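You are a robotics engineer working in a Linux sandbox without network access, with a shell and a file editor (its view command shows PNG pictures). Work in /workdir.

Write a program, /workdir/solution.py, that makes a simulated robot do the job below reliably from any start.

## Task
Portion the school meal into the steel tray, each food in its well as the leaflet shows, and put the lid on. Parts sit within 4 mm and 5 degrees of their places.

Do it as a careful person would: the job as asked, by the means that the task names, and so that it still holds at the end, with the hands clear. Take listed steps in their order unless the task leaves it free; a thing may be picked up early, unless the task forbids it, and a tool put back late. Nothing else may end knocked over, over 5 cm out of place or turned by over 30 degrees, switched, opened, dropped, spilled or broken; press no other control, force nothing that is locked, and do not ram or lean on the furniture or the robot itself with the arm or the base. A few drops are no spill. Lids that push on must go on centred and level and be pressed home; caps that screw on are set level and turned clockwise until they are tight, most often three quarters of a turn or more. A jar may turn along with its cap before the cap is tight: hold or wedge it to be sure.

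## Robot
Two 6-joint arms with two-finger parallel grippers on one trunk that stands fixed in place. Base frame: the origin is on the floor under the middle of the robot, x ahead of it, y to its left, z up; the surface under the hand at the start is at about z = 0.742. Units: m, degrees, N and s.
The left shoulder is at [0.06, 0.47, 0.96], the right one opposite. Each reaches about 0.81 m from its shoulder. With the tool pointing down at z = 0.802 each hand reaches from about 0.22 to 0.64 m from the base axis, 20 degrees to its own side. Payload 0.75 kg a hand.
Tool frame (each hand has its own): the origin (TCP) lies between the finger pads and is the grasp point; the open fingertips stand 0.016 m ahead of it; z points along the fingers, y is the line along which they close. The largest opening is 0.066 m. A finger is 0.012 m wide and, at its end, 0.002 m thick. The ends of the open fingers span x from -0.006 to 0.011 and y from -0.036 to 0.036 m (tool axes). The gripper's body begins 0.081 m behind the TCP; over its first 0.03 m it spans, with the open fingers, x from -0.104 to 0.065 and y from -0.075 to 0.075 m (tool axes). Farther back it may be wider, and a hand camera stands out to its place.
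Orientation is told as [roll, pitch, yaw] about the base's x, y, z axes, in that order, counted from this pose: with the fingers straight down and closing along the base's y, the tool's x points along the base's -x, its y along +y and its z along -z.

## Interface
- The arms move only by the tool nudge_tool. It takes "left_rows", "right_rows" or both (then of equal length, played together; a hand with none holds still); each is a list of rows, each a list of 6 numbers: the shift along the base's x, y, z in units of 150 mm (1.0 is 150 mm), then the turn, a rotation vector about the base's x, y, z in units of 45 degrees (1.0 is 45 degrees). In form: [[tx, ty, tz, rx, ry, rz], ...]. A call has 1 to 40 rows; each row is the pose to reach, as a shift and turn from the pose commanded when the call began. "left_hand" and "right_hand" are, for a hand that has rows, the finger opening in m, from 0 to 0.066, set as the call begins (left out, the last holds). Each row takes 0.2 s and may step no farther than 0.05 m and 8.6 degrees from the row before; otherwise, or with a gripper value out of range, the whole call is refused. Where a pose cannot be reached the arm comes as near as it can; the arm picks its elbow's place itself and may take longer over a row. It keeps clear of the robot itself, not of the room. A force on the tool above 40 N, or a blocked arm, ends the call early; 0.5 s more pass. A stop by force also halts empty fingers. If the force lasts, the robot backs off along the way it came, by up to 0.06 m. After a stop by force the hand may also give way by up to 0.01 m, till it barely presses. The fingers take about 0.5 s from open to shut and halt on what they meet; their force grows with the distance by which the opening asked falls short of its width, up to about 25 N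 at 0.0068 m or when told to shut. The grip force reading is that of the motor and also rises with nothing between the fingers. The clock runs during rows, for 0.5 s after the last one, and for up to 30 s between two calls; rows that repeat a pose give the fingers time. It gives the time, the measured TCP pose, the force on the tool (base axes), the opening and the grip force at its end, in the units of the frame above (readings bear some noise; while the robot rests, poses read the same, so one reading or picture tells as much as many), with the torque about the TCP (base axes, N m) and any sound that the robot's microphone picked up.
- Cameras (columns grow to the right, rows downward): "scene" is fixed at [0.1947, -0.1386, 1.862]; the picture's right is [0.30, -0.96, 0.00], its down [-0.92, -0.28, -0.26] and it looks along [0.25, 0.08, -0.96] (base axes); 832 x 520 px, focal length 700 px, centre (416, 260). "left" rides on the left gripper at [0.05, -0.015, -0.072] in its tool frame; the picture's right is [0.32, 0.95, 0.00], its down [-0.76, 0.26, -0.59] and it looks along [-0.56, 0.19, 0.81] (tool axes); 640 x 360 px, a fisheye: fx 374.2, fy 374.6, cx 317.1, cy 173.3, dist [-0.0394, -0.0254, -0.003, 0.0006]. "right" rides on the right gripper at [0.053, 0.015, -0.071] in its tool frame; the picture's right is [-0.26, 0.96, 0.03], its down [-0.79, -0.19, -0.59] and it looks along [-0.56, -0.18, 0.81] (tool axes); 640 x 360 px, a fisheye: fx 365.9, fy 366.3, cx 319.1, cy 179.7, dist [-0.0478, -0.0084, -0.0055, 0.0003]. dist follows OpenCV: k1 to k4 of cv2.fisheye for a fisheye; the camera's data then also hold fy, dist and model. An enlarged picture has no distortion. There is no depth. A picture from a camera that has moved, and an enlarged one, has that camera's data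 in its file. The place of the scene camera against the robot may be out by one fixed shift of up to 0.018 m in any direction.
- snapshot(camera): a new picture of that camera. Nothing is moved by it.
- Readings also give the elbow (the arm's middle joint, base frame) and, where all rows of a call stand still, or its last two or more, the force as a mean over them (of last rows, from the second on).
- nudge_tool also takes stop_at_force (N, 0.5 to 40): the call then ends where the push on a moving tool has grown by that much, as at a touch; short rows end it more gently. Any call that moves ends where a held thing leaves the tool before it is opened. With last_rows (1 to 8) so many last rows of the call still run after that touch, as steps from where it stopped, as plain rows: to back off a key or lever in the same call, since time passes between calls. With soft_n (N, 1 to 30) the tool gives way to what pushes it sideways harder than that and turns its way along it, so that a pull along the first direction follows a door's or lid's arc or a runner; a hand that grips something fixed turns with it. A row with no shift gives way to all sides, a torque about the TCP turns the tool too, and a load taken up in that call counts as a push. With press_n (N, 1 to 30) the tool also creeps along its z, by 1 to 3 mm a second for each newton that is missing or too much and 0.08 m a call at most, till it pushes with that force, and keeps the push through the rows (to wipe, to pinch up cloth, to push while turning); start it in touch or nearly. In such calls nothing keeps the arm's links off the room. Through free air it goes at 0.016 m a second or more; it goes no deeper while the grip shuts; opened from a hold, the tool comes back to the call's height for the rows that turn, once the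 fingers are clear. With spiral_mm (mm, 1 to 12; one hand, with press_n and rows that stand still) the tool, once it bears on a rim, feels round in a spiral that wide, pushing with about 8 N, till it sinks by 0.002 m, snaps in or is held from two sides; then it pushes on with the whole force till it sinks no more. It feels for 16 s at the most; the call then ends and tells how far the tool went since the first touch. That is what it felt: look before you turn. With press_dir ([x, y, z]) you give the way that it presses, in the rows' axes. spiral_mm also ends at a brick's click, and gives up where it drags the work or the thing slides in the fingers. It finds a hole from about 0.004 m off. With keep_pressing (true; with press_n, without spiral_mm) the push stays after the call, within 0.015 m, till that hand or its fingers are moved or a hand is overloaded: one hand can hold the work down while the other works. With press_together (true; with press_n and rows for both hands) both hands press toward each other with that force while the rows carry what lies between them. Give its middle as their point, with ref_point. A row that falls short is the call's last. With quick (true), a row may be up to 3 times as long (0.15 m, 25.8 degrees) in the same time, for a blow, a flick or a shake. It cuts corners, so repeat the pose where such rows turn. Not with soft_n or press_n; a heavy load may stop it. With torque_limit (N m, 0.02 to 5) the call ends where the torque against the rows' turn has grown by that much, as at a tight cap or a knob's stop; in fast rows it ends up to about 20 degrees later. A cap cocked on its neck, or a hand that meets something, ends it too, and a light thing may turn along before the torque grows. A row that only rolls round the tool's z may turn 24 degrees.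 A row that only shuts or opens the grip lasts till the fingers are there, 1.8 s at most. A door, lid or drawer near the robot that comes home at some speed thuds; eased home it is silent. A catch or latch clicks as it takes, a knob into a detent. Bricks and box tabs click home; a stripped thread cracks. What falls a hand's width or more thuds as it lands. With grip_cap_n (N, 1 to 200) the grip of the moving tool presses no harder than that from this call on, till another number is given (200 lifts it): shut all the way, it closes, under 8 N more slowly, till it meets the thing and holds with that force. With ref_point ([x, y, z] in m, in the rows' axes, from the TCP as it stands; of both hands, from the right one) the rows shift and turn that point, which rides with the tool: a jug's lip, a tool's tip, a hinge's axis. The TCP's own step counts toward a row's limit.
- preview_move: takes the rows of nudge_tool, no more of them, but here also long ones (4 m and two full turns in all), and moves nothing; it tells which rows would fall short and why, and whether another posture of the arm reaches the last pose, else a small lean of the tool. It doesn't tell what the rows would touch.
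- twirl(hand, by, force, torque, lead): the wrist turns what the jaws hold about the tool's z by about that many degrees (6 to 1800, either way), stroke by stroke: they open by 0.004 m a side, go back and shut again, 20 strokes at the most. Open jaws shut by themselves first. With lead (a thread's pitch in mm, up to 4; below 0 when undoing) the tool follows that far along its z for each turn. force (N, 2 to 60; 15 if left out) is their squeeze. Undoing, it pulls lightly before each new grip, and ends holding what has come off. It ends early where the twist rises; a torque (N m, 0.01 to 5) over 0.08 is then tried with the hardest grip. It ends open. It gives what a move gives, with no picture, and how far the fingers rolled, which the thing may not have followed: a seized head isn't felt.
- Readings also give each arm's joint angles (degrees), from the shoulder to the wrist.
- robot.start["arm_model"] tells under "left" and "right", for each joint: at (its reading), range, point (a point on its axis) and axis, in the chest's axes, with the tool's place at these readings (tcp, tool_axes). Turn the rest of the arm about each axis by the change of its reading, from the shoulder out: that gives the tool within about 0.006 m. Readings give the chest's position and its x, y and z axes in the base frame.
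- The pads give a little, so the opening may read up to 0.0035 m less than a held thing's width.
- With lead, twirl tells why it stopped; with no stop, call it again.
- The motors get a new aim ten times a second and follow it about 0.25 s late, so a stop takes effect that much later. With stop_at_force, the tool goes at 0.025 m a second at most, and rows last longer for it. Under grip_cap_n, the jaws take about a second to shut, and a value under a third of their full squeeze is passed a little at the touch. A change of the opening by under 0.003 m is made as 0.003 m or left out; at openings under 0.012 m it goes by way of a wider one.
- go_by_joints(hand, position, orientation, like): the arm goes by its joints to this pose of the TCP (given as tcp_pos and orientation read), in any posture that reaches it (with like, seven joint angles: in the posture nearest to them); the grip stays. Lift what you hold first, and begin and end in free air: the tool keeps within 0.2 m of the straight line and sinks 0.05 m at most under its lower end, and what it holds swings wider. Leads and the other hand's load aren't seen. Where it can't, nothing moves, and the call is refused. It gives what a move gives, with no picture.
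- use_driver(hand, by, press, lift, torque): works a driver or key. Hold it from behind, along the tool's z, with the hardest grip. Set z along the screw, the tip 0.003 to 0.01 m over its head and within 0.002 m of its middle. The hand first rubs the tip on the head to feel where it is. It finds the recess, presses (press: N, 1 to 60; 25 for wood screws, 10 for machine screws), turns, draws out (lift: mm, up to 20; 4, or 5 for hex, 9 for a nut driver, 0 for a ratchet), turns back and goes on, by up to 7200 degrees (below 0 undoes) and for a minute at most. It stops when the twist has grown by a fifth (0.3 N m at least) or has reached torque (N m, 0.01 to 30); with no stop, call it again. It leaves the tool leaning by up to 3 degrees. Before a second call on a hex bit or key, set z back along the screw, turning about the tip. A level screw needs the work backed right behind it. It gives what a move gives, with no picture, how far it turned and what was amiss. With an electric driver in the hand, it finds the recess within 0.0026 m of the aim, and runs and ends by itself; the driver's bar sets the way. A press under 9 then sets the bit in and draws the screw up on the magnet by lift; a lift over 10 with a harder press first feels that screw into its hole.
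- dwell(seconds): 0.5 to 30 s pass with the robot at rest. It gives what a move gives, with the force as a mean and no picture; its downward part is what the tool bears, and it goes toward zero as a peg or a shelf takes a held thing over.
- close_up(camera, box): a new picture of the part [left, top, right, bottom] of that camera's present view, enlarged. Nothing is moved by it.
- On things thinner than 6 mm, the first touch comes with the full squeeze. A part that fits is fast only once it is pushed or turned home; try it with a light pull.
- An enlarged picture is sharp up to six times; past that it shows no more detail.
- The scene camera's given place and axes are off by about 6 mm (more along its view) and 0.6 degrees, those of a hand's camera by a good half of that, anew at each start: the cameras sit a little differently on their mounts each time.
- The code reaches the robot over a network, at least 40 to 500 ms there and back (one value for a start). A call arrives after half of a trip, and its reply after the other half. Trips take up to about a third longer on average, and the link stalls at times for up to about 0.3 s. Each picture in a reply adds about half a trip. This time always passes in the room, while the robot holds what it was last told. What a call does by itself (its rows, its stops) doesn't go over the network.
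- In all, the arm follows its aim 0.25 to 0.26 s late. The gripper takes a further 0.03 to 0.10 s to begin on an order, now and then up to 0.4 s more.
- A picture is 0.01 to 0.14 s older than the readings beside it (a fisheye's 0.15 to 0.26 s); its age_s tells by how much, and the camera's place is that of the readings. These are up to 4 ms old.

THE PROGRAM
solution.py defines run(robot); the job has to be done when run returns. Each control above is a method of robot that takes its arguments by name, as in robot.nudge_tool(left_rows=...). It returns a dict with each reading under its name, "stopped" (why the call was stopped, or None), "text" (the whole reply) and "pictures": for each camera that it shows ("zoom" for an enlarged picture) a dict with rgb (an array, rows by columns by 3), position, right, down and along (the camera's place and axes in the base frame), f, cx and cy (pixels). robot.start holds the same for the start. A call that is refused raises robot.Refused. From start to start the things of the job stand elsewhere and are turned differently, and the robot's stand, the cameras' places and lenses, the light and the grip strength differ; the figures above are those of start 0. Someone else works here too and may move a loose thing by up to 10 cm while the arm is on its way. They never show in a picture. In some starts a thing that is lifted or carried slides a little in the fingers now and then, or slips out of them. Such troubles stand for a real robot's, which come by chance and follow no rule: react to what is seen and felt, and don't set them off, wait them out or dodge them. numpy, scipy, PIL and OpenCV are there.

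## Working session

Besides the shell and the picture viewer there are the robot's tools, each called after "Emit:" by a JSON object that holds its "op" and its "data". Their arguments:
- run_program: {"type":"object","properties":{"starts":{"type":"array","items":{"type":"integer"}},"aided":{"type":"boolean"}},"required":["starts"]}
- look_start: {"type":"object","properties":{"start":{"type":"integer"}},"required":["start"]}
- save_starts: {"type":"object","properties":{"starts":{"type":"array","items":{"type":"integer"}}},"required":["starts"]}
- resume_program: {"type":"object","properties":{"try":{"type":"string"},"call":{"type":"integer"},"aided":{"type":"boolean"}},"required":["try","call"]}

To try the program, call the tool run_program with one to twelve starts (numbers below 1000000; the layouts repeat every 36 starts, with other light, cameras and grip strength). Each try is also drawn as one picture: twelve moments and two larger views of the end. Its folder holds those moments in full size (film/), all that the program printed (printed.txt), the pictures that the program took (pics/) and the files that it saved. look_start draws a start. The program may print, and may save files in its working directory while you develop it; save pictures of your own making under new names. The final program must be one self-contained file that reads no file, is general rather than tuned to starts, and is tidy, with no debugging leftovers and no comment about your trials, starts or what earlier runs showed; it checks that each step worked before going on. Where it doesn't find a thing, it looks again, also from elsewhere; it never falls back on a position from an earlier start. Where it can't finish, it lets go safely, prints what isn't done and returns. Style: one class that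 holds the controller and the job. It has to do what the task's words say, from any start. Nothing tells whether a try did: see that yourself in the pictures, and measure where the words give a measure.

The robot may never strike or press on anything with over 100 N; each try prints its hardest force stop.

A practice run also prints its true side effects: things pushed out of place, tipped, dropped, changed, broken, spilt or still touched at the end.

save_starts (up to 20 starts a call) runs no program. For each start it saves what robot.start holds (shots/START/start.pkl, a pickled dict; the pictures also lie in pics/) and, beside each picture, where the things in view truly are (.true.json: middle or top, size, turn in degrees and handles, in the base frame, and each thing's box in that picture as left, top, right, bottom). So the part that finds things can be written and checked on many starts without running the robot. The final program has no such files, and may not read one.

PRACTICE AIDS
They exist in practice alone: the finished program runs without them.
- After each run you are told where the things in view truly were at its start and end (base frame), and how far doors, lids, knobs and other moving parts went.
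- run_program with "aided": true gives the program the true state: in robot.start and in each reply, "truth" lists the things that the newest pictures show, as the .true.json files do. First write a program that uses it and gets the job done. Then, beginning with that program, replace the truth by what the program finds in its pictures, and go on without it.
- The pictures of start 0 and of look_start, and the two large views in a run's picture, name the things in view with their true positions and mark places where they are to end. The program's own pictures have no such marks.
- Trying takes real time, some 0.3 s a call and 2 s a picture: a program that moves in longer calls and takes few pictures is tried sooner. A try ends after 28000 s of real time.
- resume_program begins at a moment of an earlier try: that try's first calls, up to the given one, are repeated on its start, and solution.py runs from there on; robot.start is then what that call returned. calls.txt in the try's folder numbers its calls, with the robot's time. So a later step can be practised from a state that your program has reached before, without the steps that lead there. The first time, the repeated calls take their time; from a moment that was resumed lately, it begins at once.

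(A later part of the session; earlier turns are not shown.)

```bash
cd /workdir && cat src/e_job.py
```

```text
    # ------------------------------------------------------------------------- keeping track

    def chart(self, *left_out):
        """Maps all things but these."""
        things = [self.pan, self.tray] + sorted(self.foods + [self.lid], key=lambda t: t.pose[2, 3])
        chart = relief(self.ground.min(), [thing for thing in things if thing not in left_out])
        self.charts = [grown(np.maximum(chart, self.ground), margin) for margin in MARGINS]
        self.skyline = np.maximum(grown(chart, 18), grown(self.ground, -8))

    def find_vessels(self, views):
        """Finds lid, tray and pan anywhere on the table, and maps the table."""
        (x, y, z), half = WORK_AREA
        middle, unsure = np.array([x, y, self.table or z]), 0 if self.table else 0.01
        lid = locate('lid', [1], views, middle + [0, 0, LID_FOOT], half, (unsure + 0.002, 0.03))
        pan = locate('pan', [0.95, 1.04], views, middle, half, (unsure, 0.04))
        tray = lid and locate('tray', [lid.scale], views, middle, half, (unsure, 0.02), [lid])
        if not (tray and pan):
            raise RuntimeError('tray, lid and pan were not all found')
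        self.lid, self.pan, self.tray = lid, pan, tray
        self.table_top, self.ground = map_table(views, pan.pose[2, 3], [tray, pan, lid])
        self.chart()
        self.say('vessels', *[x for t in (tray, pan, lid) for x in (t.pose[2, 3], t.scale)]) #DEV

    def feel_table(self, hand):
        """The table's height, from a light touch near the tray."""
        middle = self.tray.pose[:3, 3]
        points = middle + np.transpose(grid(*[np.arange(-0.36, 0.37, 0.03)] * 2, [0]))
        bare = grown(self.table_top & (self.charts[-1] == self.ground.min()), -45)
        points = points[(bare[cells(points)] > 0) & (norm(points - SHOULDER[hand], axis=1) < 0.7)]
        height = self.touch(hand, points[np.argsort(norm(points - middle, axis=1))[:80]], 0.004)
        self.park(hand)
        return height

    def relocate(self, vessel, pose):
        """Notes a vessel's new pose; the food in it has gone along."""
        for food in self.foods:
            if vessel is not self.lid and lies_in(food, vessel):
                food.pose = pose @ inv(vessel.pose) @ food.pose
        vessel.pose = pose
        self.chart()

    def confirm(self, vessel, view):
        """Makes sure that a vessel has not been moved; gives its pose as the picture shows it."""
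        seen = fit(vessel, [view], (0.004, 0.004, 0, 0, 0, 1.5, 0), 0.008,
                   [self.lid] if vessel is self.tray else [])
        self.note(vessel, seen, view) #DEV
        if seen.match < 0.35 or norm(body(seen) - body(vessel), axis=1).mean() > 0.005:
            raise RuntimeError(f'the {vessel.kind} is no longer where it was')
        return seen.pose

    def refind(self, hand, vessel):
        """Measures a vessel afresh, near its last place or else anywhere; gives the pictures."""
        cover = [self.lid] if vessel is self.tray else []
        unsure = (0.003 if vessel is self.lid else 0, 0)
        for _ in range(3):
            views = self.inspect(hand, middle_of(vessel), 0.23)
            foot = vessel.pose[:3, 3]
            found = (locate(vessel.kind, [vessel.scale], views, foot, (0.3, 0.3), unsure, cover)
                     or locate(vessel.kind, [vessel.scale], views + self.scene_pictures(),
                               (*WORK_AREA[0][:2], foot[2]), WORK_AREA[1], unsure, cover))
            if found:
                self.note(vessel, found, None) #DEV
                self.relocate(vessel, found.pose)
                if norm(found.pose[:3, 3] - foot) < 0.04:
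                    return views
        raise RuntimeError(f'the {vessel.kind} was not found')

    def measure(self, food, views, reach=0.006, spread=(0.003, 0.003, 0.0005, 0, 0, 4, 0)):
        """A food as these pictures show it, near its last known pose."""
        def in_front(other, eye):
            return (norm(middle_of(other) - middle_of(food)) > 0.03
                    and norm(middle_of(other) - eye) < norm(middle_of(food) - eye))
        views = [without(view, [f for f in self.foods if in_front(f, view.pose[:3, 3])])
                 for view in views]
        seen = fit(food, views, np.multiply(spread, [1, 1, 1, 1, 1, PERIOD[food.kind] > 15, 1]), reach)
        self.note(food, seen, views) #DEV
        return seen

    def measure_served(self, foods, views):
        """Brings the poses of foods in the tray up to date, as far as they are in view."""
        for food in foods:
            if not any(lies_in(f, food) and f.pose[2, 3] > food.pose[2, 3] for f in self.foods):
                seen = self.measure(food, views)
                if seen.match > 0.25:
                    food.pose = seen.pose
                elif seen.seen > 0.8:
                    self.foods.remove(food)

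    def missing(self):
        kinds = Counter(kind for kind, *_ in MENU) - Counter(food.kind for food in self.foods)
        return list(kinds.elements())

    def survey(self):
        """Finds the vessels and all the food afresh."""
        self.foods = [food for food in self.foods if lies_in(food, self.tray)]
        self.refind('right', self.lid)
        views = self.refind('right', self.tray)
        self.measure_served(list(self.foods), views)
        views = self.refind('left', self.pan)
        self.foods += find_foods(self.missing(), self.tray.scale, views,
                                 self.pan.pose[:3, 3] + [0, 0, PAN_FLOOR], (0.19, 0.19), [np.eye(4)])
        self.chart()
        if self.missing():
            raise RuntimeError(f'not found: {", ".join(self.missing())}')

    # ----------------------------------------------------------------------- planning the food

    def place_of(self, course):
        _, x, y, z = MENU[course]
        return self.tray.pose @ shift(*np.array([x, y, z + 1000 * WELL_FLOOR]) * self.tray.scale / 1000)

    def effort(self, hand, poses, openings, flipped=False):
        """The cost of each hand pose, by the arm's posture and by nearness to things on the map."""
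        joints = self.joints_for(hand, poses, flipped)
        cost = stretch(hand, wrist_of(inv(self.arm_errors(hand)[1]) @ poses)) + np.abs(joints[..., 5]) / 200
        able = np.isfinite(cost) & in_range(joints) & (np.abs(joints[..., 4]) > 10)
        cost[able] += crowding(self.charts, poses[able], np.broadcast_to(openings, able.shape)[able])
        return np.where(able, cost, np.inf)

    def transfers(self, hand, food, start, ends):
        """The best way to take a food from a pose to each of several others."""
        grips, widths, cost = food_grips(food)
        openings = widths + 0.005
        taking = cost[:, None] + self.effort(hand, start @ grips, openings)
        rows = np.argsort(taking.min(1))[:70]
        putting = self.effort(hand, np.array(ends)[:, None, None] @ grips[rows], openings[rows])
        ways = []
        for end, costs in zip(ends, putting + taking[rows].min(1)[:, None]):
            row, last = np.unravel_index(costs.argmin(), costs.shape)
            grip = grips[rows[row], taking[rows[row]].argmin()]
            ways.append(SimpleNamespace(hand=hand, food=food, cost=costs.min(), grip=grip,
                                        width=widths[rows[row], 0],
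                                        goal=end @ grips[rows[row], last] @ inv(grip)))
        return ways

    def free_places(self, food):
        """Poses on the pan's floor where a food has room."""
        x, y, yaw = grid(*[np.arange(-0.14, 0.14, 0.007)] * 2, np.arange(0, PERIOD[food.kind], 15))
        poses = self.pan.pose @ level(x, y, PAN_FLOOR, yaw)
        edge = carry(poses, 1.1 * carry(inv(food.pose), body(food))[::3])
        return poses[np.all(np.abs(self.charts[-2][cells(edge)] - 1000 * poses[0, 2, 3]) < 1.5, 1)]

    def plan_move(self, food, place):
        """The next transfer that brings a food to its place: directly, or to a spot in the pan
        from which the right hand can fetch it."""
        self.chart(food)
        ways = [self.transfers(hand, food, food.pose, [place])[0] for hand in HANDS]
        free = self.free_places(food)
        left, right = (norm(free[:, :2, 3] - SHOULDER[hand][:2], axis=1) for hand in HANDS)
        for hand, remote in zip(HANDS, (np.maximum(left - 0.03, right), np.abs(right - 0.56))):
            if cheapest(ways).cost > (12 if hand == 'left' else AWKWARD):
                handiest = np.argsort(remote)[:40 * PERIOD[food.kind] // 15]
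                stops = free[handiest[::max(PERIOD[food.kind] // 51, 1)]]
                for way, onward in zip(self.transfers(hand, food, food.pose, stops),
                                       self.transfers('right', food, place, stops)):
                    way.cost = (0.5 if hand == 'left' else 1) * way.cost + onward.cost + 12
                    ways.append(way)
        return cheapest(ways)

    def plan_room(self, wanted, place):
        """The transfer that best clears another food out of the way of one of those wanted."""
        foods, ways = self.foods, []
        for other in [food for food in foods if lies_in(food, self.pan)]:
            self.foods = [food for food in foods if food is not other]
            then = cheapest([self.plan_move(food, place) for food in wanted if food is not other])
            self.foods = foods
            if np.isfinite(then.cost):
                self.chart(other)
                ends = self.free_places(other)
                room = np.min([norm((ends - pose)[:, :3, 3], axis=1) for pose in
                               [then.goal, other.pose] + [food.pose for food in foods]], 0)
                for way in self.transfers('left', other, other.pose, ends[np.argsort(-room)[:400:5]]):
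                    way.cost = 0.3 * way.cost + then.cost + 15
                    ways.append(way)
        return cheapest(ways)

    # ------------------------------------------------------------------------ moving the food

    def gripped(self, hand, held, reach, spread):
        """A held food as the hand's camera shows it, with its pose in the hand's frame."""
        view = self.look(hand, (self.pose(hand) @ held.pose)[:3, 3] + [0, 0, 0.012], 0.07)
        seen = self.measure(thing_at(held.kind, view.hand_pose @ held.pose, held.scale), [view], reach,
                            spread)
        seen.pose = inv(view.hand_pose) @ seen.pose
        return seen

    def pick(self, way):
        """Grips a food; gives it with its pose in the hand's frame."""
        hand, food = way.hand, way.food
        self.chart()
        self.park(OTHER[hand])
        self.travel(hand, food.pose @ way.grip, opening=WIDE)
        self.foods.remove(food)
        seen = self.measure(food, [self.look(hand, middle_of(food), 0.07)], 0.008)
        if seen.match < (0.25 if lies_in(food, self.tray) else 0.45):
            raise RuntimeError(f'the {food.kind} is no longer where it was')
        food.pose = seen.pose
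        self.chart()
        grip = food.pose @ way.grip
        openings = np.minimum(way.width + np.array([0.014, 0.011, 0.008, 0.005]), WIDE)
        costs = np.minimum(crowding(self.charts, np.array([grip] * 4), openings), [400, 300, 200, 100])
        self.settle(hand, shift(z=self.pose(hand)[2, 3] - grip[2, 3] - 0.012) @ grip, 0.0015,
                    opening=openings[np.argmin(costs + [0, 3, 9, 25])])
        self.settle(hand, grip)
        self.set_fingers(hand, 0, hold=7, grip_cap_n=GENTLE)
        self.say('shut', way.width, self.gap(hand), self.reading[hand + '_grip_force'], difference(grip, self.pose(hand))) #DEV
        if abs(self.gap(hand) - way.width) > 0.01:
            raise RuntimeError(f'the {food.kind} is not between the fingers')
        held = thing_at(food.kind, inv(self.pose(hand)) @ food.pose, food.scale)
        held.pose = shift(y=-middle_of(held)[1]) @ held.pose
        seen = self.gripped(hand, held, 0.004, (0.001, 0.001, 0.0003, 0, 0, 2, 0))
        return seen if seen.match > 0.4 else held

    def carry_over(self, hand, held, goal):
        """Brings a held food over its goal; gives its pose in the hand as it is there."""
        self.travel(hand, goal @ inv(held.pose), held)
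        vessel = self.tray if lies_in(thing_at(held.kind, goal), self.tray) else self.pan
        self.confirm(vessel, self.look('scene', middle_of(vessel), 0.2))
        self.picture(hand, (0, -0.3), 1.1) #DEV
        for reach in (0.006, 0.02):
            seen = self.gripped(hand, held, reach, np.array([1, 1, 1, 700, 700, 1200, 0]) * reach / 3)
            if seen.match > 0.3 and self.gap(hand) > EMPTY:
                return seen
        raise RuntimeError(f'the {held.kind} has slipped')

    def set_down(self, hand, held, goal):
        """Lowers a held food onto its goal and leaves it there."""
        pose = shift(z=0.001) @ goal @ inv(held.pose)
        self.settle(hand, shift(z=self.pose(hand)[2, 3] - pose[2, 3] - 0.012) @ pose, 0.0015)
        self.settle(hand, shift(z=0.005) @ pose, 0.0008)
        self.gripped(hand, held, 0.004, (0.002, 0.002, 0.002, 1, 1, 2, 0)) #DEV
        self.glide(hand, pose, hold=2)
        self.say('down', difference(pose, self.pose(hand))) #DEV
        self.set_fingers(hand, self.gap(hand) + 0.007)
        self.foods.append(thing_at(held.kind, goal, held.scale))
        self.chart()
        self.glide(hand, shift(z=0.055) @ pose)
        self.set_fingers(hand, WIDE)

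    def transfer(self, way):
        """Moves a food as planned and sees how it lies; if that fails, it goes back where it was."""
        self.say('==', way.food.kind, way.hand, way.cost, 'lean %.0f' % np.degrees(np.arccos(-way.grip[2, 2]))) #DEV
        hand, held = way.hand, self.pick(way)
        try:
            self.set_down(hand, self.carry_over(hand, held, way.goal), way.goal)
        except RuntimeError:
            if EMPTY < self.gap(hand) < way.width + 0.002:
                self.travel(hand, way.food.pose @ inv(held.pose), held)
                self.set_down(hand, held, way.food.pose)
            raise
        food = self.foods[-1]
        views = [self.look(hand, middle_of(food), 0.08)]
        if lies_in(food, self.tray):
            views.append(self.overlook(hand, middle_of(self.tray), 0.2, 0.3))
            self.relocate(self.tray, self.confirm(self.tray, views[1]))
            near = [f for f in self.foods if norm(middle_of(f) - middle_of(food)) < 0.06]
            self.measure_served(near, views)
        else:
            seen = self.measure(food, views)
            food.pose = seen.pose if seen.match > 0.45 else food.pose
        if self.missing():
            raise RuntimeError(f'the {self.missing()[0]} does not lie as it was put')
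```

```bash
cd /workdir && cat src/g_lid.py src/h_run.py && cat dev/x0.py dev/x5.py dev/x4.py b.sh s.sh
```

```text
    # ------------------------------------------------------------------------------- the lid

    def seats(self):
        """The two poses in which the lid sits on the tray."""
        return self.tray.pose @ level(0, 0, (RIM - SKIRT) * self.tray.scale, np.array([0, 180]))

    def lid_ways(self):
        """The ways in which the right hand can take the lid and put it on, cheapest first."""
        grips = lid_grips(self.lid)
        taking = self.lid.pose @ np.array([[taking_lid(g, p) for p in TAKING] for g in grips])
        leaving = np.array([[leaving_lid(g, p) for p in LEAVING] for g in grips])
        self.chart(self.lid)
        costs = [[self.sequence_costs(taking, flipped)] for flipped in (False, True)]
        for chart in self.charts:
            paint(chart, underside(self.lid, 0.85), int(1000 * (self.lid.pose[2, 3] + SKIRT)))
            paint(chart, underside(self.tray, 1.08), int(self.ground.min()))
        ways = []
        for flipped, seat in product((False, True), self.seats()):
            take, leave = costs[flipped][0], self.sequence_costs(seat @ leaving, flipped)
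            for i in np.flatnonzero(np.isfinite(take.min(1) + leave.min(1))):
                first, last = taking[i, take[i].argmin(), -1], seat @ leaving[i, leave[i].argmin(), 0]
                joints = self.joints_for('right', shift(z=0.04) @ np.array([first] + between(first, last, 6)), flipped)
                turning = np.abs(np.diff(joints, axis=0)).max()
                if in_range(joints).all() and turning < 45:
                    ways.append(SimpleNamespace(
                        cost=grips[i].cost + take[i].min() + leave[i].min() + turning / 5, grip=grips[i],
                        seat=seat, flipped=flipped, taking=TAKING[take[i].argmin()],
                        leaving=LEAVING[leave[i].argmin()]))
        return sorted(ways, key=lambda way: way.cost)

    def sequence_costs(self, poses, flipped):
        """The cost of each sequence of poses, by grip and pitch."""
        joints = self.joints_for('right', np.concatenate([poses, shift(z=0.05) @ poses], 2), flipped)
        steady = ((np.abs(np.diff(joints, axis=2)).max((2, 3)) < 60) & in_range(joints).all(2)
                  & (np.abs(joints[..., 4]).min(2) > 14))
        cost = self.effort('right', poses, WIDE, flipped).max(2) + [0, 5, 14]
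        return np.where(steady, cost, np.inf)

    def way_under_lid(self, views):
        """Looks under the lid till it finds a place that its stand leaves free; the hand waits there."""
        plan_middle = [*self.lid.pose[:2, 3], self.tray.pose[2, 3]]
        strip = np.transpose(grid(np.linspace(0, BITE + 0.012, 15), np.linspace(-0.02, 0.02, 11), [0]))
        ways, views, last = self.lid_ways(), [without(view, [self.lid]) for view in views], None
        if not ways:
            raise RuntimeError('the lid is out of reach')
        for _ in range(8):
            plan = plan_view(views, plan_middle, (0.2, 0.2), 0.002)
            bare = np.max([np.where(trust > 0, likeness(rgb, 'table') > 0.5, -1)
                           for rgb, trust in plan.layers], 0)
            for way in ways:
                points = carry(self.lid.pose @ way.grip.edge @ turn('z', way.grip.heading), strip)
                under = bare[tuple(((points - plan.points[0, 0])[:, :2] / plan.cell).astype(int).T)]
                way.risk = 300 * np.mean(under == 0) + 30 * np.mean(under < 0)
            way = min(ways, key=lambda way: way.cost + way.risk - 5 * (way is last))
            self.say('under', way.cost, way.risk, last and last.risk, way.grip.edge[:2, 3], way.grip.heading, way.grip.roll, way.flipped, way.taking, way.leaving) #DEV
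            if way is last:
                return way
            before = self.lid.pose @ taking_lid(way.grip, way.taking)[0]
            self.chart()
            self.travel('right', before, flipped=way.flipped, opening=WIDE)
            self.settle('right', before, 0.002)
            self.say('before', difference(before, self.pose('right'))) #DEV
            views.append(without(self.picture('right', (0, -0.3), 1.1), [self.lid]))
            last = way
        raise RuntimeError('no free place was found under the lid')

    def lid_in_hand(self, held):
        """The held lid as the scene camera shows it, with its pose in the hand's frame."""
        lid = thing_at('lid', self.pose('right') @ held.pose, held.scale)
        view = self.look('scene', middle_of(lid), 0.21)
        for reach in (0.015, 0.04):
            seen = fit(lid, [view], np.array([0.25, 0.35, 0.1, 45, 80, 140, 0]) * reach, reach)
            self.note(lid, seen, view) #DEV
            if seen.match > 0.45 and self.gap('right') > 0.002:
                return thing_at('lid', inv(self.pose('right')) @ seen.pose, seen.scale)
        raise RuntimeError('the lid has slipped')

    def carry_lid(self, held, goal):
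        """Moves the hand that holds the lid straight on, till it is above a pose."""
        end = self.joints_for('right', goal, self.flipped('right'))
        self.glide('right', *self.arch('right', end, held, straight=True), step=0.02, hold=3)

    def fetch_lid(self, way):
        """Takes the lid and leans it on the tray's far rim; if that fails, it goes back on its stand."""
        before, under, bearing = self.lid.pose @ taking_lid(way.grip, way.taking)
        self.confirm(self.lid, self.look('scene', middle_of(self.lid), 0.21))
        self.glide('right', under, step=0.008)
        self.glide('right', bearing, step=0.005)
        self.set_fingers('right', 0, hold=7, grip_cap_n=7)
        self.set_fingers('right', 0, grip_cap_n=200)
        self.say('shut', self.gap('right'), self.reading['right_grip_force'], difference(bearing, self.pose('right'))) #DEV
        held = thing_at('lid', inv(holding_lid(way.grip)), self.lid.scale)
        goal = shift(*OVERSHOOT * (way.seat @ way.grip.edge)[:3, 0]) @ way.seat @ hinged(way.grip, way.leaving)
        try:
            self.glide('right', shift(z=0.04) @ bearing, step=0.006, hold=2)
            held = self.lid_in_hand(held)
            self.confirm(self.tray, self.look('scene', middle_of(self.tray), 0.2))
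            self.carry_lid(held, goal @ inv(held.pose))
            for _ in range(2):
                held = self.lid_in_hand(held)
                self.settle('right', shift(z=0.024) @ goal @ inv(held.pose), 0.0015, 3)
            self.glide('right', goal @ inv(held.pose), step=0.004)
        except RuntimeError:
            if self.gap('right') > 0.002:
                self.carry_lid(held, shift(z=0.04) @ bearing)
                self.glide('right', bearing, step=0.006)
                self.set_fingers('right', WIDE)
                self.glide('right', under, before, step=0.006)
            raise

    def lower_lid(self, way):
        """Draws the lid back till its skirt hooks on the far rim, and lets it down off the finger."""
        _, lowered, clear = way.seat @ leaving_lid(way.grip, way.leaving)
        outward = -(way.seat @ way.grip.edge)[:3, 0]
        paint(self.ground, underside(self.lid, 0.9), int(1000 * (self.lid.pose[2, 3] + SKIRT)))
        self.lid.pose = way.seat
        self.chart()
        self.peek('down') #DEV
        self.set_fingers('right', 0.02)
        self.glide('right', shift(*(OVERSHOOT + 0.002) * outward) @ self.pose('right'), step=0.003)
        self.peek('hooked') #DEV
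        self.set_fingers('right', WIDE, hold=4)
        self.glide('right', lowered, step=0.004)
        self.peek('low') #DEV
        for further in (0, 0.025, 0.05):
            self.glide('right', shift(*further * outward) @ clear, step=0.004, hold=2)
            seen = fit(self.lid, [self.look('scene', middle_of(self.lid), 0.23)],
                       (0.015, 0.015, 0.002, 0, 0, 3, 0), 0.035)
            self.note(self.lid, seen, None) #DEV
            self.lid.pose = seen.pose
            if (seen.pose - way.seat)[:3, 3] @ outward < further + 0.012:
                break
        self.peek('out') #DEV
        self.chart()

    def press_lid(self):
        """Presses the lid home; while it rides on the rim, it is rubbed round till it drops."""
        top = shift(z=LID_HEIGHT * self.lid.scale)
        for radius in (0.004, 0.007, 0.011, 0.016, 0.016):
            self.refind('right', self.lid)
            seat = min(self.seats(), key=lambda pose: misfit(self.lid, pose))
            if misfit(self.lid, seat) > 20:
                break
            proud = self.touch('right', (self.lid.pose @ top)[None, :3, 3], 0.004) - (seat @ top)[2, 3]
            self.say('proud', proud, difference(seat, self.lid.pose), self.reading['right_contact_force']) #DEV
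            if proud < 0.0017:
                self.glide('right', shift(z=-0.012) @ self.pose('right'), step=0.003, hold=3)
                self.say('pressed', self.reading['right_contact_force']) #DEV
                self.glide('right', shift(z=0.04) @ self.pose('right'))
                return
            change = difference(self.lid.pose, seat) * [1, 1, 0, 0, 0, 1] * (radius < 0.005)
            middle = shift(z=-0.007) @ displaced(self.pose('right'), change)
            turns = np.linspace(0, 4 * np.pi, 25)
            spiral = radius * np.minimum(turns / 6, 1) * np.array([np.cos(turns), np.sin(turns)])
            self.glide('right', shift(z=-0.006) @ self.pose('right'), *shift(*spiral) @ middle, middle,
                       step=0.004)
            self.glide('right', shift(z=0.04) @ middle)
        raise RuntimeError('the lid does not sit on the tray')

    # ------------------------------------------------------------------------------- the job

    def set_up(self):
        views = self.calibrate()
        self.find_vessels(views)
        self.table = self.feel_table('right')
        self.say('table', self.table, self.feel_table('left')) #DEV
        self.find_vessels(views)
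        self.pan_home = self.pan.pose

    def serve(self, course):
        """Brings one food to its place, and sets it again while it lies there too inexactly."""
        limits = [0.9, 0.6, 0.7, 0.8, 0.9, 0.9]
        for _ in range(12):
            place = self.place_of(course)
            taken = [self.place_of(other) for other in range(len(MENU)) if other != course]
            wanted = [food for food in self.foods if food.kind == MENU[course][0]
                      and all(misfit(food, pose) > 2 for pose in taken)]
            wanted = [food for food in wanted if norm((food.pose - place)[:3, 3]) < 0.04] or wanted
            if any(misfit(food, place) < limits[0] for food in wanted):
                return
            if len(limits) == 1:
                break
            way = cheapest([self.plan_move(food, place) for food in wanted])
            path = self.plan_pan(wanted) if way.cost > AWKWARD else None
            if path is not None:
                self.slide(self.pan, path)
                self.survey()
                continue
            if way.cost > AWKWARD:
                way = cheapest([way, self.plan_room(wanted, place)])
            if not np.isfinite(way.cost):
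                raise RuntimeError(f'no way was found to serve the {MENU[course][0]}')
            self.transfer(way)
            if lies_in(self.foods[-1], self.tray):
                limits.pop(0)
        raise RuntimeError(f'the {MENU[course][0]} does not lie in its place')

    def portion(self):
        self.survey()
        for _ in range(3):
            path = self.plan_tray()
            if path is None:
                break
            self.slide(self.tray, path)
            self.refind('right', self.tray)
        for course in range(len(MENU)):
            self.serve(course)
        self.survey()
        for course in range(len(MENU)):
            self.serve(course)
        while misfit(self.pan, self.pan_home) > 4:
            self.slide(self.pan, np.array(between(self.pan.pose, self.pan_home, 8)))
            self.refind('left', self.pan)

    def cover(self):
        views = self.refind('right', self.lid)
        if norm((self.lid.pose - self.tray.pose)[:2, 3]) > 0.08:
            self.refind('right', self.tray)
            way = self.way_under_lid(views)
            self.fetch_lid(way)
            self.lower_lid(way)
        self.press_lid()

    def withdraw(self):
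        """Lets go and takes both hands away from the work."""
        for hand in HANDS:
            if self.skyline is not None and np.abs(self.joints(hand) - PARKED).max() > 5:
                self.set_fingers(hand, max(self.gap(hand) + 0.008, 0.035))
                self.park(hand)
                self.jump(hand, PARKED)

    def persist(self, step, tries):
        """Does a step, beginning it anew after any trouble; tells whether it got done."""
        for _ in range(tries):
            try:
                self.withdraw()
                step()
                return True
            except (RuntimeError, self.robot.Refused) as trouble:
                print(f'Trouble: {trouble}')
        return False

    def run(self):
        steps = [(self.set_up, 3, 'finding the things'), (self.portion, 12, 'portioning the food'),
                 (self.cover, 5, 'putting the lid on')]
        while steps and self.persist(*steps[0][:2]):
            steps.pop(0)
        self.persist(self.withdraw, 2)
        print('Not done: ' + ', '.join(step[2] for step in steps) if steps else 'The meal is packed.')

class Base(MealPacker):
    NAMES={'tray':'school meal tray','lid':'school meal tray lid','pan':'serving pan','rice':'rice round','corn':'corn cob piece','tempeh':'tempeh block','melon':'watermelon piece','drumstick':'fried drumstick'}
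    YAW0={'tray':90,'lid':90,'pan':90,'melon':90}
    extra=[];G=None;out=None
    def say(s,*a):
        f=lambda x:(np.round(x*[1e3,1e3,1e3,1,1,1],1).tolist() if x.shape==(6,) else x.round(4).tolist()) if isinstance(x,np.ndarray) else round(float(x),4) if isinstance(x,(float,np.floating)) else x
        s.out=s.out or open('say.txt','w');print(len(s.robot.log)-1,*map(f,a),file=s.out,flush=True)
    def true(s,t):
        for e in s.robot.log[::-1]:
            if e[0] in('close_up','snapshot','start'):
                c=[x for x in e[2].get('truth',[]) if x['name']==s.NAMES[t.kind]]
                return min(c,key=lambda x:norm(x['centre']-middle_of(t))) if c else None
    def tpose(s,t):
        x=s.true(t)
        return None if x is None else level(*x['centre'],x['yaw']+s.YAW0.get(t.kind,0))@shift(z=-half_size(t)[2]/2)
    def note(s,guess,seen,view):
        s.extra.append((len(s.robot.log)-1,dict(vars(guess)),dict(vars(seen))))
        p=s.tpose(guess);e='-'
        if p is not None:
            if guess.kind=='tray' and view is None:s.G=shift(*(seen.pose-p)[:3,3])
            e=difference(seen.pose,p if s.G is None else s.G@p);e[5]=wrap(yaw_of(p)-yaw_of(seen.pose),PERIOD[guess.kind])*(PERIOD[guess.kind]>15);e[3:5]=s.true(guess)['tilt'],0
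        s.say('  see',guess.kind,'m%.2f s%.2f'%(seen.match,seen.seen),difference(guess.pose,seen.pose),'err',e)
    def peek(s,tag):
        if 'truth' not in s.robot.start:return
        s.look('scene',middle_of(s.tray),.24);l,t=s.tpose(s.lid),s.tpose(s.tray)
        if l is None or t is None:return
        rel=difference(np.eye(4),inv(t)@l);rel[5]=wrap(rel[5],180);rel[3]=s.true(s.lid)['tilt']
        s.say(tag,rel,'tray',difference(s.tray.pose,s.G@t))
    def survey(s):
        s.say('survey');super().survey()
        if not hasattr(s,'saved'):s.saved=1;_pk.dump({k:v for k,v in vars(s).items() if k not in('robot','charts','skyline','extra','out')},open('world.pkl','wb'))
    def persist(s,step,tries):
        def f():
            try:step()
            except Exception as e:s.say('TROUBLE',repr(e),[(x.name,x.lineno) for x in _tb.extract_tb(e.__traceback__)][1:]);raise
        return super().persist(f,tries)

class Dev(Base):pass

class Dev(Base):
    def serve(s,c):pass
#!/bin/sh
cd /workdir; cat src/*.py dev/x0.py dev/$1.py dev/rec.py > solution.py; python -m py_compile solution.py
#!/bin/sh
# compact view of say.txt: s.sh run from to [pattern]
awk -v a=$2 -v b=$3 '$1>=a&&$1<=b' /workdir/runs/$1/say.txt | grep -E "${4:-.}" | sed -E 's/, / /g; s/-?0\.0\b/0/g; s/\.0\b//g; s/ +see//; s/ 0 0 0\]/]/g' | cut -c1-170
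```

```bash
cd /workdir && cat src/a_head.py src/b_things.py
```

```text
"""Portions the school meal into the steel tray and puts the lid on.

Lengths are in metres and angles in degrees. Poses are 4 x 4 matrices in the base frame; a hand's
pose is that of the point midway between its fingertips.
"""
from collections import Counter
from itertools import combinations, product
from types import SimpleNamespace

import cv2
import numpy as np
from scipy import ndimage
from scipy.spatial.transform import Rotation

inv, norm = np.linalg.inv, np.linalg.norm


# ---------------------------------------------------------------------------------- geometry

def shift(x=0.0, y=0.0, z=0.0):
    """Translation; arrays give a stack of them."""
    step = np.stack(np.broadcast_arrays(x, y, z), -1)
    pose = np.tile(np.eye(4), step.shape[:-1] + (1, 1))
    pose[..., :3, 3] = step
    return pose


def turn(axis, degrees):
    """Rotation about 'x', 'y' or 'z'; an array gives a stack of them."""
    angle = np.radians(degrees)
    i, j = {'x': (1, 2), 'y': (2, 0), 'z': (0, 1)}[axis]
    pose = np.tile(np.eye(4), np.shape(angle) + (1, 1))
    pose[..., i, i] = pose[..., j, j] = np.cos(angle)
    pose[..., j, i], pose[..., i, j] = np.sin(angle), -np.sin(angle)
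    return pose


def frame(position, rotation):
    pose = shift(*position)
    pose[:3, :3] = rotation.as_matrix()
    return pose


def level(x, y, z, yaw):
    return shift(x, y, z) @ turn('z', yaw)


def yaw_of(pose):
    return np.degrees(np.arctan2(pose[..., 1, 0], pose[..., 0, 0]))


def wrap(angle, period=360.0):
    return (angle + period / 2) % period - period / 2


def carry(pose, points):
    """Points moved by a pose, or by each of a stack of poses."""
    return points @ np.swapaxes(pose[..., :3, :3], -1, -2) + pose[..., None, :3, 3]


def difference(start, end):
    """Shift and rotation vector, in base axes, that lead from one pose to another."""
    spin = Rotation.from_matrix(end[:3, :3] @ start[:3, :3].T)
    return np.r_[end[:3, 3] - start[:3, 3], spin.as_rotvec(degrees=True)]


def displaced(pose, change):
    """The inverse of difference."""
    spin = Rotation.from_rotvec(change[3:], degrees=True) * Rotation.from_matrix(pose[:3, :3])
    return frame(pose[:3, 3] + change[:3], spin)


def between(start, end, count):
    """So many poses on the straight way from start to end, without the start."""
    change = difference(start, end)
    return [displaced(start, change * (i + 1) / count) for i in range(count)]


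def grid(*axes):
    """All combinations of the values given, as one flat array for each axis."""
    return [a.ravel() for a in np.meshgrid(*axes, indexing='ij')]


# ------------------------------------------------------------------------------------- robot

HANDS = ('left', 'right')
OTHER = {'left': 'right', 'right': 'left'}
SHOULDER = {'left': np.array([0.06, 0.47, 0.96]), 'right': np.array([0.06, -0.47, 0.96])}
SENSE = {'left': np.array([-1, 1, 1, -1, 1, -1]), 'right': np.ones(6)}
UPPER_ARM, ELBOW_BEND = np.hypot(0.3, 0.06), np.degrees(np.arctan2(0.06, 0.3))
FOREARM, WRIST = 0.3, 0.1997
JOINT_RANGE = np.array([[-165, -95, 15, -165, -99, -166], [165, 67.5, 170, 165, 119, 166]])
JOINT_RESERVE = np.array([9, 2.4, 7, 9, 5.5, 8.5])
TIP = shift(0.0035, 0, 0.016)
TOOL_DOWN = turn('y', 180)
WIDE = 0.066
PARKED = np.array([-50, -8, 93, 0, 90, -50])
ALOFT = np.array([0, -8, 93, 0, 25, 0])
CALIBRATION_POSTURES = np.array([
    [41, -1, 86, 0, 83, -4], [52, 20, 70, -30, 80, -20], [23, 17, 53, 37, 94, 46],
    [49, 32, 46, 12, 94, 12], [40, -39, 111, -42, 59, -102], [-24, -8, 93, 31, 64, -154],
    [-13, 19, 101, 61, 81, -59], [8, 14, 145, 129, 77, -65], [5, -5, 90, 0, 80, 20],
    [25, -10, 88, 25, 70, 125]])
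# Expected size of the errors that calibration finds. For each arm: six joint offsets, and the shift
# and turn of its base and of its camera; last, the shift and turn of the scene camera.
ERROR_SIZE = np.repeat([1.2, 3.0, 0.002, 0.6, 0.003, 0.25] * 2 + [0.012, 0.5], 3)


def forward(hand, joints):
    """TCP pose for the six joint angles."""
    a, b, c, d, e, f = np.moveaxis(joints * SENSE[hand], -1, 0)
    return (shift(*SHOULDER[hand]) @ turn('z', a) @ turn('y', b + ELBOW_BEND) @ shift(z=UPPER_ARM)
            @ turn('y', c - ELBOW_BEND) @ shift(z=FOREARM)
            @ turn('z', d) @ turn('y', e) @ turn('z', f) @ shift(z=WRIST))


def inverse(hand, tcp, flipped=False, longest=UPPER_ARM + FOREARM - 1e-6):
    """Joint angles for a TCP pose; for one out of reach, those that come nearest."""
    x, y, z = np.moveaxis(tcp[..., :3, 3] - WRIST * tcp[..., :3, 2] - SHOULDER[hand], -1, 0)
    span = np.clip(np.sqrt(x * x + y * y + z * z), 0.02, longest)
    a = np.degrees(np.arctan2(y, x))
    rise = np.arccos((UPPER_ARM ** 2 + span ** 2 - FOREARM ** 2) / (2 * UPPER_ARM * span))
    b = np.degrees(np.arctan2(np.hypot(x, y), z) - rise)
    c = np.degrees(np.arccos((span ** 2 - UPPER_ARM ** 2 - FOREARM ** 2)
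                             / (2 * UPPER_ARM * FOREARM)))
    m = turn('y', -b - c) @ turn('z', -a) @ tcp
    s = -1 if flipped else 1
    d, e, f = np.degrees([np.arctan2(s * m[..., 1, 2], s * m[..., 0, 2]),
                          s * np.arccos(np.clip(m[..., 2, 2], -1, 1)),
                          np.arctan2(s * m[..., 2, 1], -s * m[..., 2, 0])])
    return np.stack([a, b - ELBOW_BEND, c + ELBOW_BEND, d, e, f], -1) * SENSE[hand]


def in_range(joints, spare=0.0):
    return np.all((joints > JOINT_RANGE[0] + spare) & (joints < JOINT_RANGE[1] - spare), -1)


def joint_lag(joints):
    """How far each joint's command must lead it against weight, and against friction."""
    forearm = FOREARM * np.sin(np.radians(joints[1] + joints[2]))
    reach = forearm + UPPER_ARM * np.sin(np.radians(joints[1] + ELBOW_BEND))
    return (np.array([0, -2.42 * reach, -2.0 * forearm, 0, 0.05, 0]),
            np.array([0.28, 0.05 + 1.45 * abs(reach), 0.42, 0.1, 0.1, 0.26]))


def finger_points(opening, side, depths):
    """Corners of one finger's cross sections at these distances from its tip."""
    depth, edge, outer = grid(depths, (-1, 1), (0, 1))
    return np.c_[edge * (0.0052 + 0.24 * depth) - 0.04 * depth,
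                 side * (opening / 2 + 0.04 * depth + outer * (0.002 + 0.29 * depth)), -depth]


def project(view, points):
    local = carry(inv(view.pose), points)
    return view.centre + view.focal * local[..., :2] / np.maximum(local[..., 2:], 1e-3)


def rays(view, pixels):
    """Unit rays through pixels, in the camera's axes."""
    ray = np.c_[(pixels - view.centre) / view.focal, np.ones(len(pixels))]
    return ray / norm(ray, axis=1, keepdims=True)


def sample(image, pixels):
    return cv2.remap(image, np.clip(pixels, -9, 9999).astype(np.float32), None, cv2.INTER_LINEAR)


def blank_out(view, points):
    """Clears the part of a view's mask that the convex body with these points covers."""
    pixels = np.clip(project(view, points), -9999, 9999).round().astype(np.int32)
    cv2.fillConvexPoly(view.mask, cv2.convexHull(pixels), 0)


# ------------------------------------------------------------------------------------ things
# Shapes are written in millimetres at nominal size, round the middle of the thing's foot. The
# tray's x points to its three dots and its y to the small wells.

def ring(half_x, half_y, radius, z, x=0.0, y=0.0):
    """A level rectangle with rounded corners."""
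    quarter, angle = np.radians(grid((0, 90, 180, 270), np.linspace(0, 90, 7)))
    corner = np.sign(np.c_[np.cos(quarter + 0.7), np.sin(quarter + 0.7)])
    flat = (corner * [half_x - radius, half_y - radius] + [x, y]
            + radius * np.c_[np.cos(quarter + angle), np.sin(quarter + angle)])
    return np.c_[flat, np.full(len(flat), z)] / 1000


def disc(radius, z, x=0.0, y=0.0):
    return ring(radius, radius, radius, z, x, y)


def slab(half_outline, *layers):
    """An outline that is symmetric about x, at each of several (height, size) layers."""
    return np.array([(size * x, side * size * y, z) for x, y in half_outline
                     for side in (-1, 1) for z, size in layers]) / 1000


def loaf(z, *sections):
    """A body along x, given by the x, y, half width and half height of its cross sections."""
    angle = np.radians(np.arange(0, 360, 22.5))
    across = np.c_[0 * angle, np.cos(angle), np.sin(angle)]
    across /= norm(across, 3, axis=1, keepdims=True)
    return np.vstack([across * [0, wide, high] + [x, y, z] for x, y, wide, high in sections]) / 1000


# Half sizes, corner radius and middle of each well at the rim.
WELLS = [(42.4, 41.0, 18, -89.3, 51.8), (42.4, 41.0, 18, 0, 51.8), (42.4, 41.0, 18, 89.3, 51.8),
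         (48.6, 48.6, 48.6, -82.9, -44.2), (79.4, 49.0, 19, 52.0, -43.9)]
RIM, WELL_FLOOR, WELL_TAPER, DIVIDER = 0.045, 0.004, 0.0088, 0.0079
PAN_FLOOR, PAN_RIM, PAN_WALL = 0.0043, 0.023, 0.02
LID_FOOT, LID_HEIGHT = 0.0475, 0.015
RIND = [(-30.3, 0), (-26.3, 23.3)]
WORK_AREA = (0.55, -0.15, 0.742), (0.42, 0.75)  # middle and half size

# A thing is a list of convex outlines, each with the way in which its inside differs from the
# outside; CONTRAST gives that as weights of red, green and blue.
CONTRAST = {'steel': (1, -1, 0), 'blue': (0, -1, 1), 'warm': (1, 0, -1),
            'dark': (-0.1, -0.1, -0.1), 'bright': (0.25, 0.25, 0.25), 'orange': (1, -0.5, -0.5)}
SHAPES = {
    'tray': [(np.r_[ring(141.8, 103.1, 16, 46), ring(141.8, 103.1, 16, 44)], 'steel')]
    + [(ring(a, b, r, 45, x, y), 'dark') for a, b, r, x, y in WELLS]
    + [(disc(3.8, 46.5, 137.6, y), 'orange') for y in (-11.6, 0, 11.6)],
    'lid': [(np.r_[ring(147, 108.6, 21, 0), ring(147, 108.6, 21, 6),
                   ring(141.7, 103.2, 14, 15)], 'steel'), (disc(19.5, 15.5), 'orange')],
    'pan': [(np.r_[ring(160, 145, 29, 20.5), ring(145.7, 130.7, 15, 0)], 'blue')],
    'rice': [(np.r_[disc(21.6, 0), disc(22.9, 29.5), disc(17.6, 37.5)], 'warm'),
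             (disc(17.6, 37.5), 'bright')],
    'corn': [(np.r_[disc(22.6, 0), disc(23.8, 33.8)], 'warm'), (disc(23.5, 33.8), 'warm'),
             (disc(10, 35.5), 'warm')],
    'tempeh': [(np.r_[ring(26, 14.5, 8, 0), ring(31, 19.6, 10.4, 6.4), ring(31, 19.6, 10.4, 9.6),
                      ring(29.2, 17.5, 7.8, 12.9), ring(25, 13.5, 8, 16)], 'warm')],
    'melon': [(slab([*rind, (29.1, 17)], (low, 1), (22.7, 1)), 'warm') for rind, low in (
        (RIND, 0), (RIND, 22.6), ([(-25.2, 0), (-22.3, 22)], 22.6))],
    'drumstick': [(loaf(15.2, (-33.6, -1.2, 4, 3), (-31.5, -0.7, 12, 6), (-27, -0.4, 17.8, 13.3),
                        (-20, 0.2, 22.6, 14.3), (-12, -0.6, 22.3, 15.2), (-3, 0.1, 20.3, 15),
                        (9, 2.3, 15, 14), (21, 1.8, 7.1, 4.5)), 'warm'),
                  (loaf(14.3, (18, 1, 6.8, 6), (28, 1, 6.8, 6), (31.5, 1, 5.2, 5), (35, 1, 1.5, 1.5)),
                   'warm')]}
# The least turn after which a thing is as before (15 stands for any), and the foods' colours.
PERIOD = {'tray': 360, 'lid': 180, 'pan': 180,
          'rice': 15, 'corn': 15, 'tempeh': 180, 'melon': 360, 'drumstick': 360}
COLOUR = {'rice': (200, 196, 188), 'corn': (200, 175, 85), 'tempeh': (170, 130, 75),
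          'melon': (190, 85, 85), 'drumstick': (120, 85, 58)}


def thing_at(kind, pose, scale=1.0):
    """A thing; its token makes it equal to itself alone."""
    return SimpleNamespace(token=object(), kind=kind, pose=pose, scale=scale, match=0.0, seen=0.0)


def body(thing):
    """All points of a thing's shape, in the base frame."""
    return carry(thing.pose, np.vstack([points for points, _ in SHAPES[thing.kind]]) * thing.scale)


def half_size(thing):
    return np.vstack([points for points, _ in SHAPES[thing.kind]]).max(0) * thing.scale


def middle_of(thing):
    return (thing.pose @ shift(z=half_size(thing)[2] / 2))[:3, 3]


def lies_in(thing, vessel):
    return np.all(np.abs(carry(inv(vessel.pose), middle_of(thing))[0, :2]) < half_size(vessel)[:2])


def misfit(thing, pose):
    """How far a thing is from a pose, in multiples of what the task allows."""
    change = difference(thing.pose, pose)
    spin = wrap(yaw_of(pose) - yaw_of(thing.pose), PERIOD[thing.kind]) * (PERIOD[thing.kind] > 15)
    tilt = np.degrees(norm(thing.pose[:3, 2] - pose[:3, 2]))
    return max(norm(change[:3]) / 0.004, np.hypot(spin, tilt) / 5)


# ------------------------------------------------------------------------------------ seeing

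def without(view, things):
    """A view with these things masked."""
    masked = SimpleNamespace(**{**vars(view), 'mask': view.mask.copy()})
    for thing in things:
        blank_out(masked, body(thing))
    return masked


def likeness(rgb, look):
    """From 0 to 1, how much each pixel has the given look."""
    red, green, blue = np.moveaxis(np.log(rgb + 8), -1, 0)
    score = {'dark': lambda: (4.5 - green) / 10, 'bright': lambda: (green - 4.6) / 10,
             'table': lambda: np.minimum(green - red - 0.13, green - blue + 0.1),
             'steel': lambda: red - green + 0.14,
             'blue': lambda: np.minimum(blue - green - 0.14, blue - red - 0.35),
             'warm': lambda: 0.5 * (red - blue + 0.25),
             'orange': lambda: red - np.maximum(green, blue) - 0.13}[look]()
    return np.clip(0.5 + 5 * score, 0, 1)


def plan_view(views, middle, half, cell):
    """The views' colours on a level plane round a point, and how far each is to be trusted."""
    x, y = np.meshgrid(*[np.arange(-round(h / cell), round(h / cell) + 1) * cell for h in half],
                       indexing='ij')
    points = np.dstack([x, y, 0 * x]) + middle
    layers = []
    for view in views:
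        pixels, sight = project(view, points), view.pose[:3, 3] - points
        trust = sample(view.mask, pixels) * (sight[..., 2] / norm(sight, axis=2)) ** 3
        layers.append((sample(view.rgb, pixels), trust.astype(np.float32)))
    return SimpleNamespace(points=points, cell=cell, layers=layers)


def evidence(plan, look):
    total = sum(trust * likeness(rgb, look) for rgb, trust in plan.layers)
    return (total + 0.01) / (sum(trust for _, trust in plan.layers) + 0.02)


def search(plan, thing, yaws):
    """For each yaw and each cell of a plan view, how well a thing's outlines would fit there."""
    side = int(norm(body(thing)[:, :2], axis=1).max() / plan.cell) + 6
    stamps = {}
    for points, look in SHAPES[thing.kind]:
        inside = np.zeros((2 * side + 1,) * 2, np.uint8)
        corners = carry(thing.pose, points * thing.scale)[:, 1::-1] / plan.cell + side
        cv2.fillConvexPoly(inside, cv2.convexHull((16 * corners).astype(np.int32)), 1, shift=4)
        stamps[look] = np.maximum(stamps.get(look, 0), inside.astype(np.float32))
    scores = np.zeros((len(yaws),) + plan.points.shape[:2], np.float32)
    for look, inside in stamps.items():
        stamp = inside - cv2.GaussianBlur(inside, None, 2)
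        stamp *= {'dark': 4, 'orange': 0.3}.get(look, 1) / np.maximum(stamp, 0).sum()
        seen = evidence(plan, look)
        for score, yaw in zip(scores, yaws):
            spin = cv2.getRotationMatrix2D((side, side), float(yaw), 1)
            score += cv2.filter2D(seen, -1, cv2.warpAffine(stamp, spin, stamp.shape))
    return scores


def outline(view, thing, spacing):
    """Points on a thing's outlines in one view, their outward directions and their contrasts."""
    hulls, found = [], []
    for points, look in SHAPES[thing.kind]:
        pixels = project(view, carry(thing.pose, points * thing.scale)).astype(np.float32)
        loop = cv2.convexHull(pixels, returnPoints=False).ravel()
        loop = np.r_[loop, loop[0]]
        sides = np.diff(points[loop], axis=0)
        ends = np.cumsum(norm(sides, axis=1) + 1e-9)
        along = np.linspace(0, ends[-1], max(int(ends[-1] / spacing), 12), endpoint=False) + 1e-4
        i = np.searchsorted(ends, along)
        back = (ends[i] - along) / (norm(sides[i], axis=1) + 1e-9)
        outward = np.diff(pixels[loop], axis=0)[i, ::-1] * [1, -1]
        found.append(np.c_[points[loop[i + 1]] - sides[i] * back[:, None],
                           outward / (norm(outward, axis=1, keepdims=True) + 1e-9),
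                           np.tile(CONTRAST[look], (len(i), 1))])
        hulls.append(pixels[loop])
    if thing.kind == 'drumstick':
        for i, hull in enumerate(hulls[::-1]):
            pixels = project(view, carry(thing.pose, found[i][:, :3] * thing.scale))
            found[i] = found[i][[cv2.pointPolygonTest(hull, tuple(p), False) < 0 for p in pixels]]
    return np.hsplit(np.vstack(found), [3, 5])


def adjusted(thing, change):
    """A thing shifted along and turned about its own axes through its middle, and scaled."""
    middle = shift(z=half_size(thing)[2] / 2)
    return thing_at(thing.kind, thing.pose @ displaced(middle, change[:6]) @ inv(middle),
                    thing.scale + change[6])


def edge_profiles(view, thing, spread, offsets):
    """Edge strength across the outline, and how far each unit of spread would move the outline."""
    points, outward, weights = outline(view, thing, 0.003 if half_size(thing)[0] < 0.1 else 0.007)
    placed = [carry(t.pose, points * t.scale)
              for t in [thing] + [adjusted(thing, 0.01 * change) for change in np.diag(spread)]]
    pixels = project(view, np.array(placed))
    pixel_size = (norm(rays(view, pixels[0] + outward) - rays(view, pixels[0]), axis=1)
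                  * norm(placed[0] - view.pose[:3, 3], axis=1))
    slopes = 100 * np.sum((pixels[1:] - pixels[0]) * outward, 2).T * pixel_size[:, None]
    taps = pixels[0][:, None] + outward[:, None] * (offsets / pixel_size[:, None])[..., None]
    along = (outward[:, ::-1] * [0.0005, -0.0005] / pixel_size[:, None])[:, None]
    colours = np.mean([sample(view.rgb, taps + step * along) for step in range(-2, 3)], 0)
    blur = max(1.3, 0.6 * np.median(pixel_size) / (offsets[1] - offsets[0]))

    def fall(profile):
        return -2.5 * blur * ndimage.gaussian_filter1d(profile, blur, 1, order=1, mode='nearest')
    if thing.kind in COLOUR:  # steel mirrors the food's own colour, so any change counts
        change = fall(np.log(colours + 12))
        edges = norm(1.5 * change - 0.92 * change.mean(2, keepdims=True), axis=2)
        edges -= ndimage.gaussian_filter1d(edges, 4 * blur, mode='nearest')
    else:
        edges = fall(np.sum(colours * weights[:, None], 2) / (colours.mean((1, 2))[:, None] + 25))
    clear = ndimage.minimum_filter1d(sample(view.mask, taps), int(4 * blur) + 1)
    visible = clear[:, len(offsets) // 2] > 0
    return (edges * clear)[visible], slopes[visible], pixel_size[visible], [visible.mean()]


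def fit(thing, views, spread, reach, hidden_by=()):
    """Moves a thing's model onto its outlines in the views.

    spread tells how unsure x, y, z, the three turns and the scale are, and reach how far off the
    outlines may be. The result's match is the share of the outline in view that lies on an edge,
    and its seen how many whole outlines' worth were in view."""
    spread, state, views = np.array(spread), np.zeros(7), [without(v, hidden_by) for v in views]
    for stage, span in enumerate(np.maximum(reach * np.array([1, 0.6, 0.35, 0.2, 0.1]), 0.0025)):
        offsets = np.linspace(-1.3, 1.3, 53) * span
        now = adjusted(thing, state * spread)
        profiles = [edge_profiles(view, now, spread, offsets) for view in views]
        if sum(len(profile[0]) for profile in profiles) < 8:
            return thing_at(thing.kind, thing.pose, thing.scale)
        edges, slopes, pixel_size, seen = map(np.concatenate, zip(*profiles))
        strength, rows = np.tanh(np.maximum(edges, 0) / 0.2), np.arange(len(edges))
        if stage == 0:
            steps = np.zeros((15 * 15 * 9, 7))
            steps[:, [0, 1, 5]] = np.transpose(grid(*[np.linspace(-1, 1, n) for n in (15, 15, 9)]))
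            steps *= np.minimum(span / (np.abs(slopes).max(0) + 1e-9), 2.5)
            taps = np.clip(steps @ slopes.T / (offsets[1] - offsets[0]) + 26.5, 0, 52).astype(int)
            state += steps[np.argmax(strength[rows, taps].mean(1) - 0.003 * np.sum(steps ** 2, 1))]
            continue
        peaks = strength * (edges == ndimage.maximum_filter1d(edges, 7))
        best = np.argmax(peaks * np.exp(-2 * (offsets / span) ** 2), 1)
        found, noise = offsets[best], np.hypot(span / 6, 0.6 * pixel_size)
        step = np.zeros(7)
        for slack in (3, 2, 1.5, 1, 1):
            miss = (found - slopes @ step) / noise / slack
            weighted = slopes.T * peaks[rows, best] / noise ** 2 / (1 + miss ** 2 / 2) ** 2 / 4
            step = np.linalg.solve(weighted @ slopes + np.eye(7), weighted @ found - state)
        state += step
    result = adjusted(thing, state * spread)
    close = np.abs(found - slopes @ step) < np.hypot(0.0012, pixel_size)
    result.match, result.seen = np.mean(close & (peaks[rows, best] > 0.25)), seen.sum()
    result.miss = found - slopes @ step #DEV
    return result


def steep_views(views, thing, most=8):
    """The views that show most of a thing from above."""
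    def worth(view):
        sight = view.pose[:3, 3] - thing.pose[:3, 3]
        return sample(view.mask, project(view, body(thing)[None])).mean() * sight[2] / norm(sight)
    return [view for view in sorted(views, key=worth, reverse=True)[:most] if worth(view) > 0.1]


def sightings(thing, views, middle, half, count):
    """The likeliest places of a thing, given as resting on the origin, on a level area."""
    large = thing.kind not in COLOUR
    top = body(thing)[:, 2].max() * (1 if large else 0.7)
    plan = plan_view(views, np.add(middle, [0, 0, top]), half, 0.004 if large else 0.002)
    yaws = np.arange(0, PERIOD[thing.kind] if thing.pose[2, 2] > 0.9 else 360, 4 if large else 15)
    scores = search(plan, thing, yaws)
    for _ in range(count):
        _, i, j = np.unravel_index(scores.argmax(), scores.shape)
        near = np.s_[max(i - 10, 0):i + 11, max(j - 10, 0):j + 11]
        for _ in range(int(yaws[-1] // 90) + 1):
            k, i, j = np.unravel_index(scores[:, *near].argmax(), scores[:, *near].shape)
            scores[np.abs(wrap(yaws - yaws[k])) < 50, *near] = -1
            pose = level(*plan.points[near][i, j, :2], middle[2], yaws[k]) @ thing.pose
            yield thing_at(thing.kind, pose, thing.scale)


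def locate(kind, scales, views, middle, half, unsure=(0.0, 0.0), hidden_by=()):
    """Finds the tray, lid or pan; None if it fails. unsure is the spread of height and scale."""
    found = []
    for scale in scales:
        for thing in sightings(thing_at(kind, np.eye(4), scale), views, middle, half, 2):
            chosen = steep_views(views, thing)
            for reach in (0.022, 0.008):
                thing = fit(thing, chosen, (0.01, 0.01, unsure[0], 0, 0, 3, unsure[1]), reach,
                            hidden_by)
            found.append(thing)
    best = max(found, key=lambda t: t.match * min(t.seen, 0.7))
    return best if best.match > 0.45 else None


def off_colour(food, views):
    """The angle between the tint that is seen at a food's place and the one that it should have."""
    points = middle_of(food) + np.dstack(grid(*[np.linspace(-0.009, 0.009, 4)] * 3))
    seen = [sample(v.rgb, project(v, points))[sample(v.mask, project(v, points)) > 0] for v in views]
    logs = np.log([np.median(np.vstack(seen + [[0, 9, 0]]), 0) + 1, COLOUR[food.kind]])
    tints = logs - logs[:, 1:2] + [0, 0.25, 0]
    return np.degrees(np.arccos(tints[0] @ tints[1] / (np.prod(norm(tints, axis=1)) + 1e-9)))


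def find_foods(kinds, scale, views, middle, half, attitudes, known=()):
    """As many as can be found of these foods, resting on a level area beside the known ones."""
    options, taken, kinds = [], [], list(kinds)
    for kind, attitude in product(dict.fromkeys(kinds), attitudes):
        rest = thing_at(kind, attitude, scale)
        rest.pose = shift(*-middle_of(rest)[:2], -body(rest)[:, 2].min()) @ attitude
        for food in sightings(rest, views, middle, half, 14):
            tint = off_colour(food, views)
            if tint < 45:
                for reach in (0.01, 0.004):
                    food = fit(food, views, (0.005, 0.005, 0.001, 0, 0, 8, 0), reach, known)
                options.append((food.match * min(food.seen / 0.7, 1) - tint / 150, food))
                food.tint, food.worth = tint, options[-1][0] #DEV
    for worth, food in sorted(options, key=lambda option: -option[0]):
        apart = all(norm(middle_of(food) - middle_of(other)) > 0.025 for other in [*taken, *known])
        if worth > 0.4 and apart and food.kind in kinds:
            kinds.remove(food.kind)
            taken.append(food)
    find_foods.rest = [f for _, f in sorted(options, key=lambda option: -option[0]) if not any(f is t for t in taken)] #DEV
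    return taken
```

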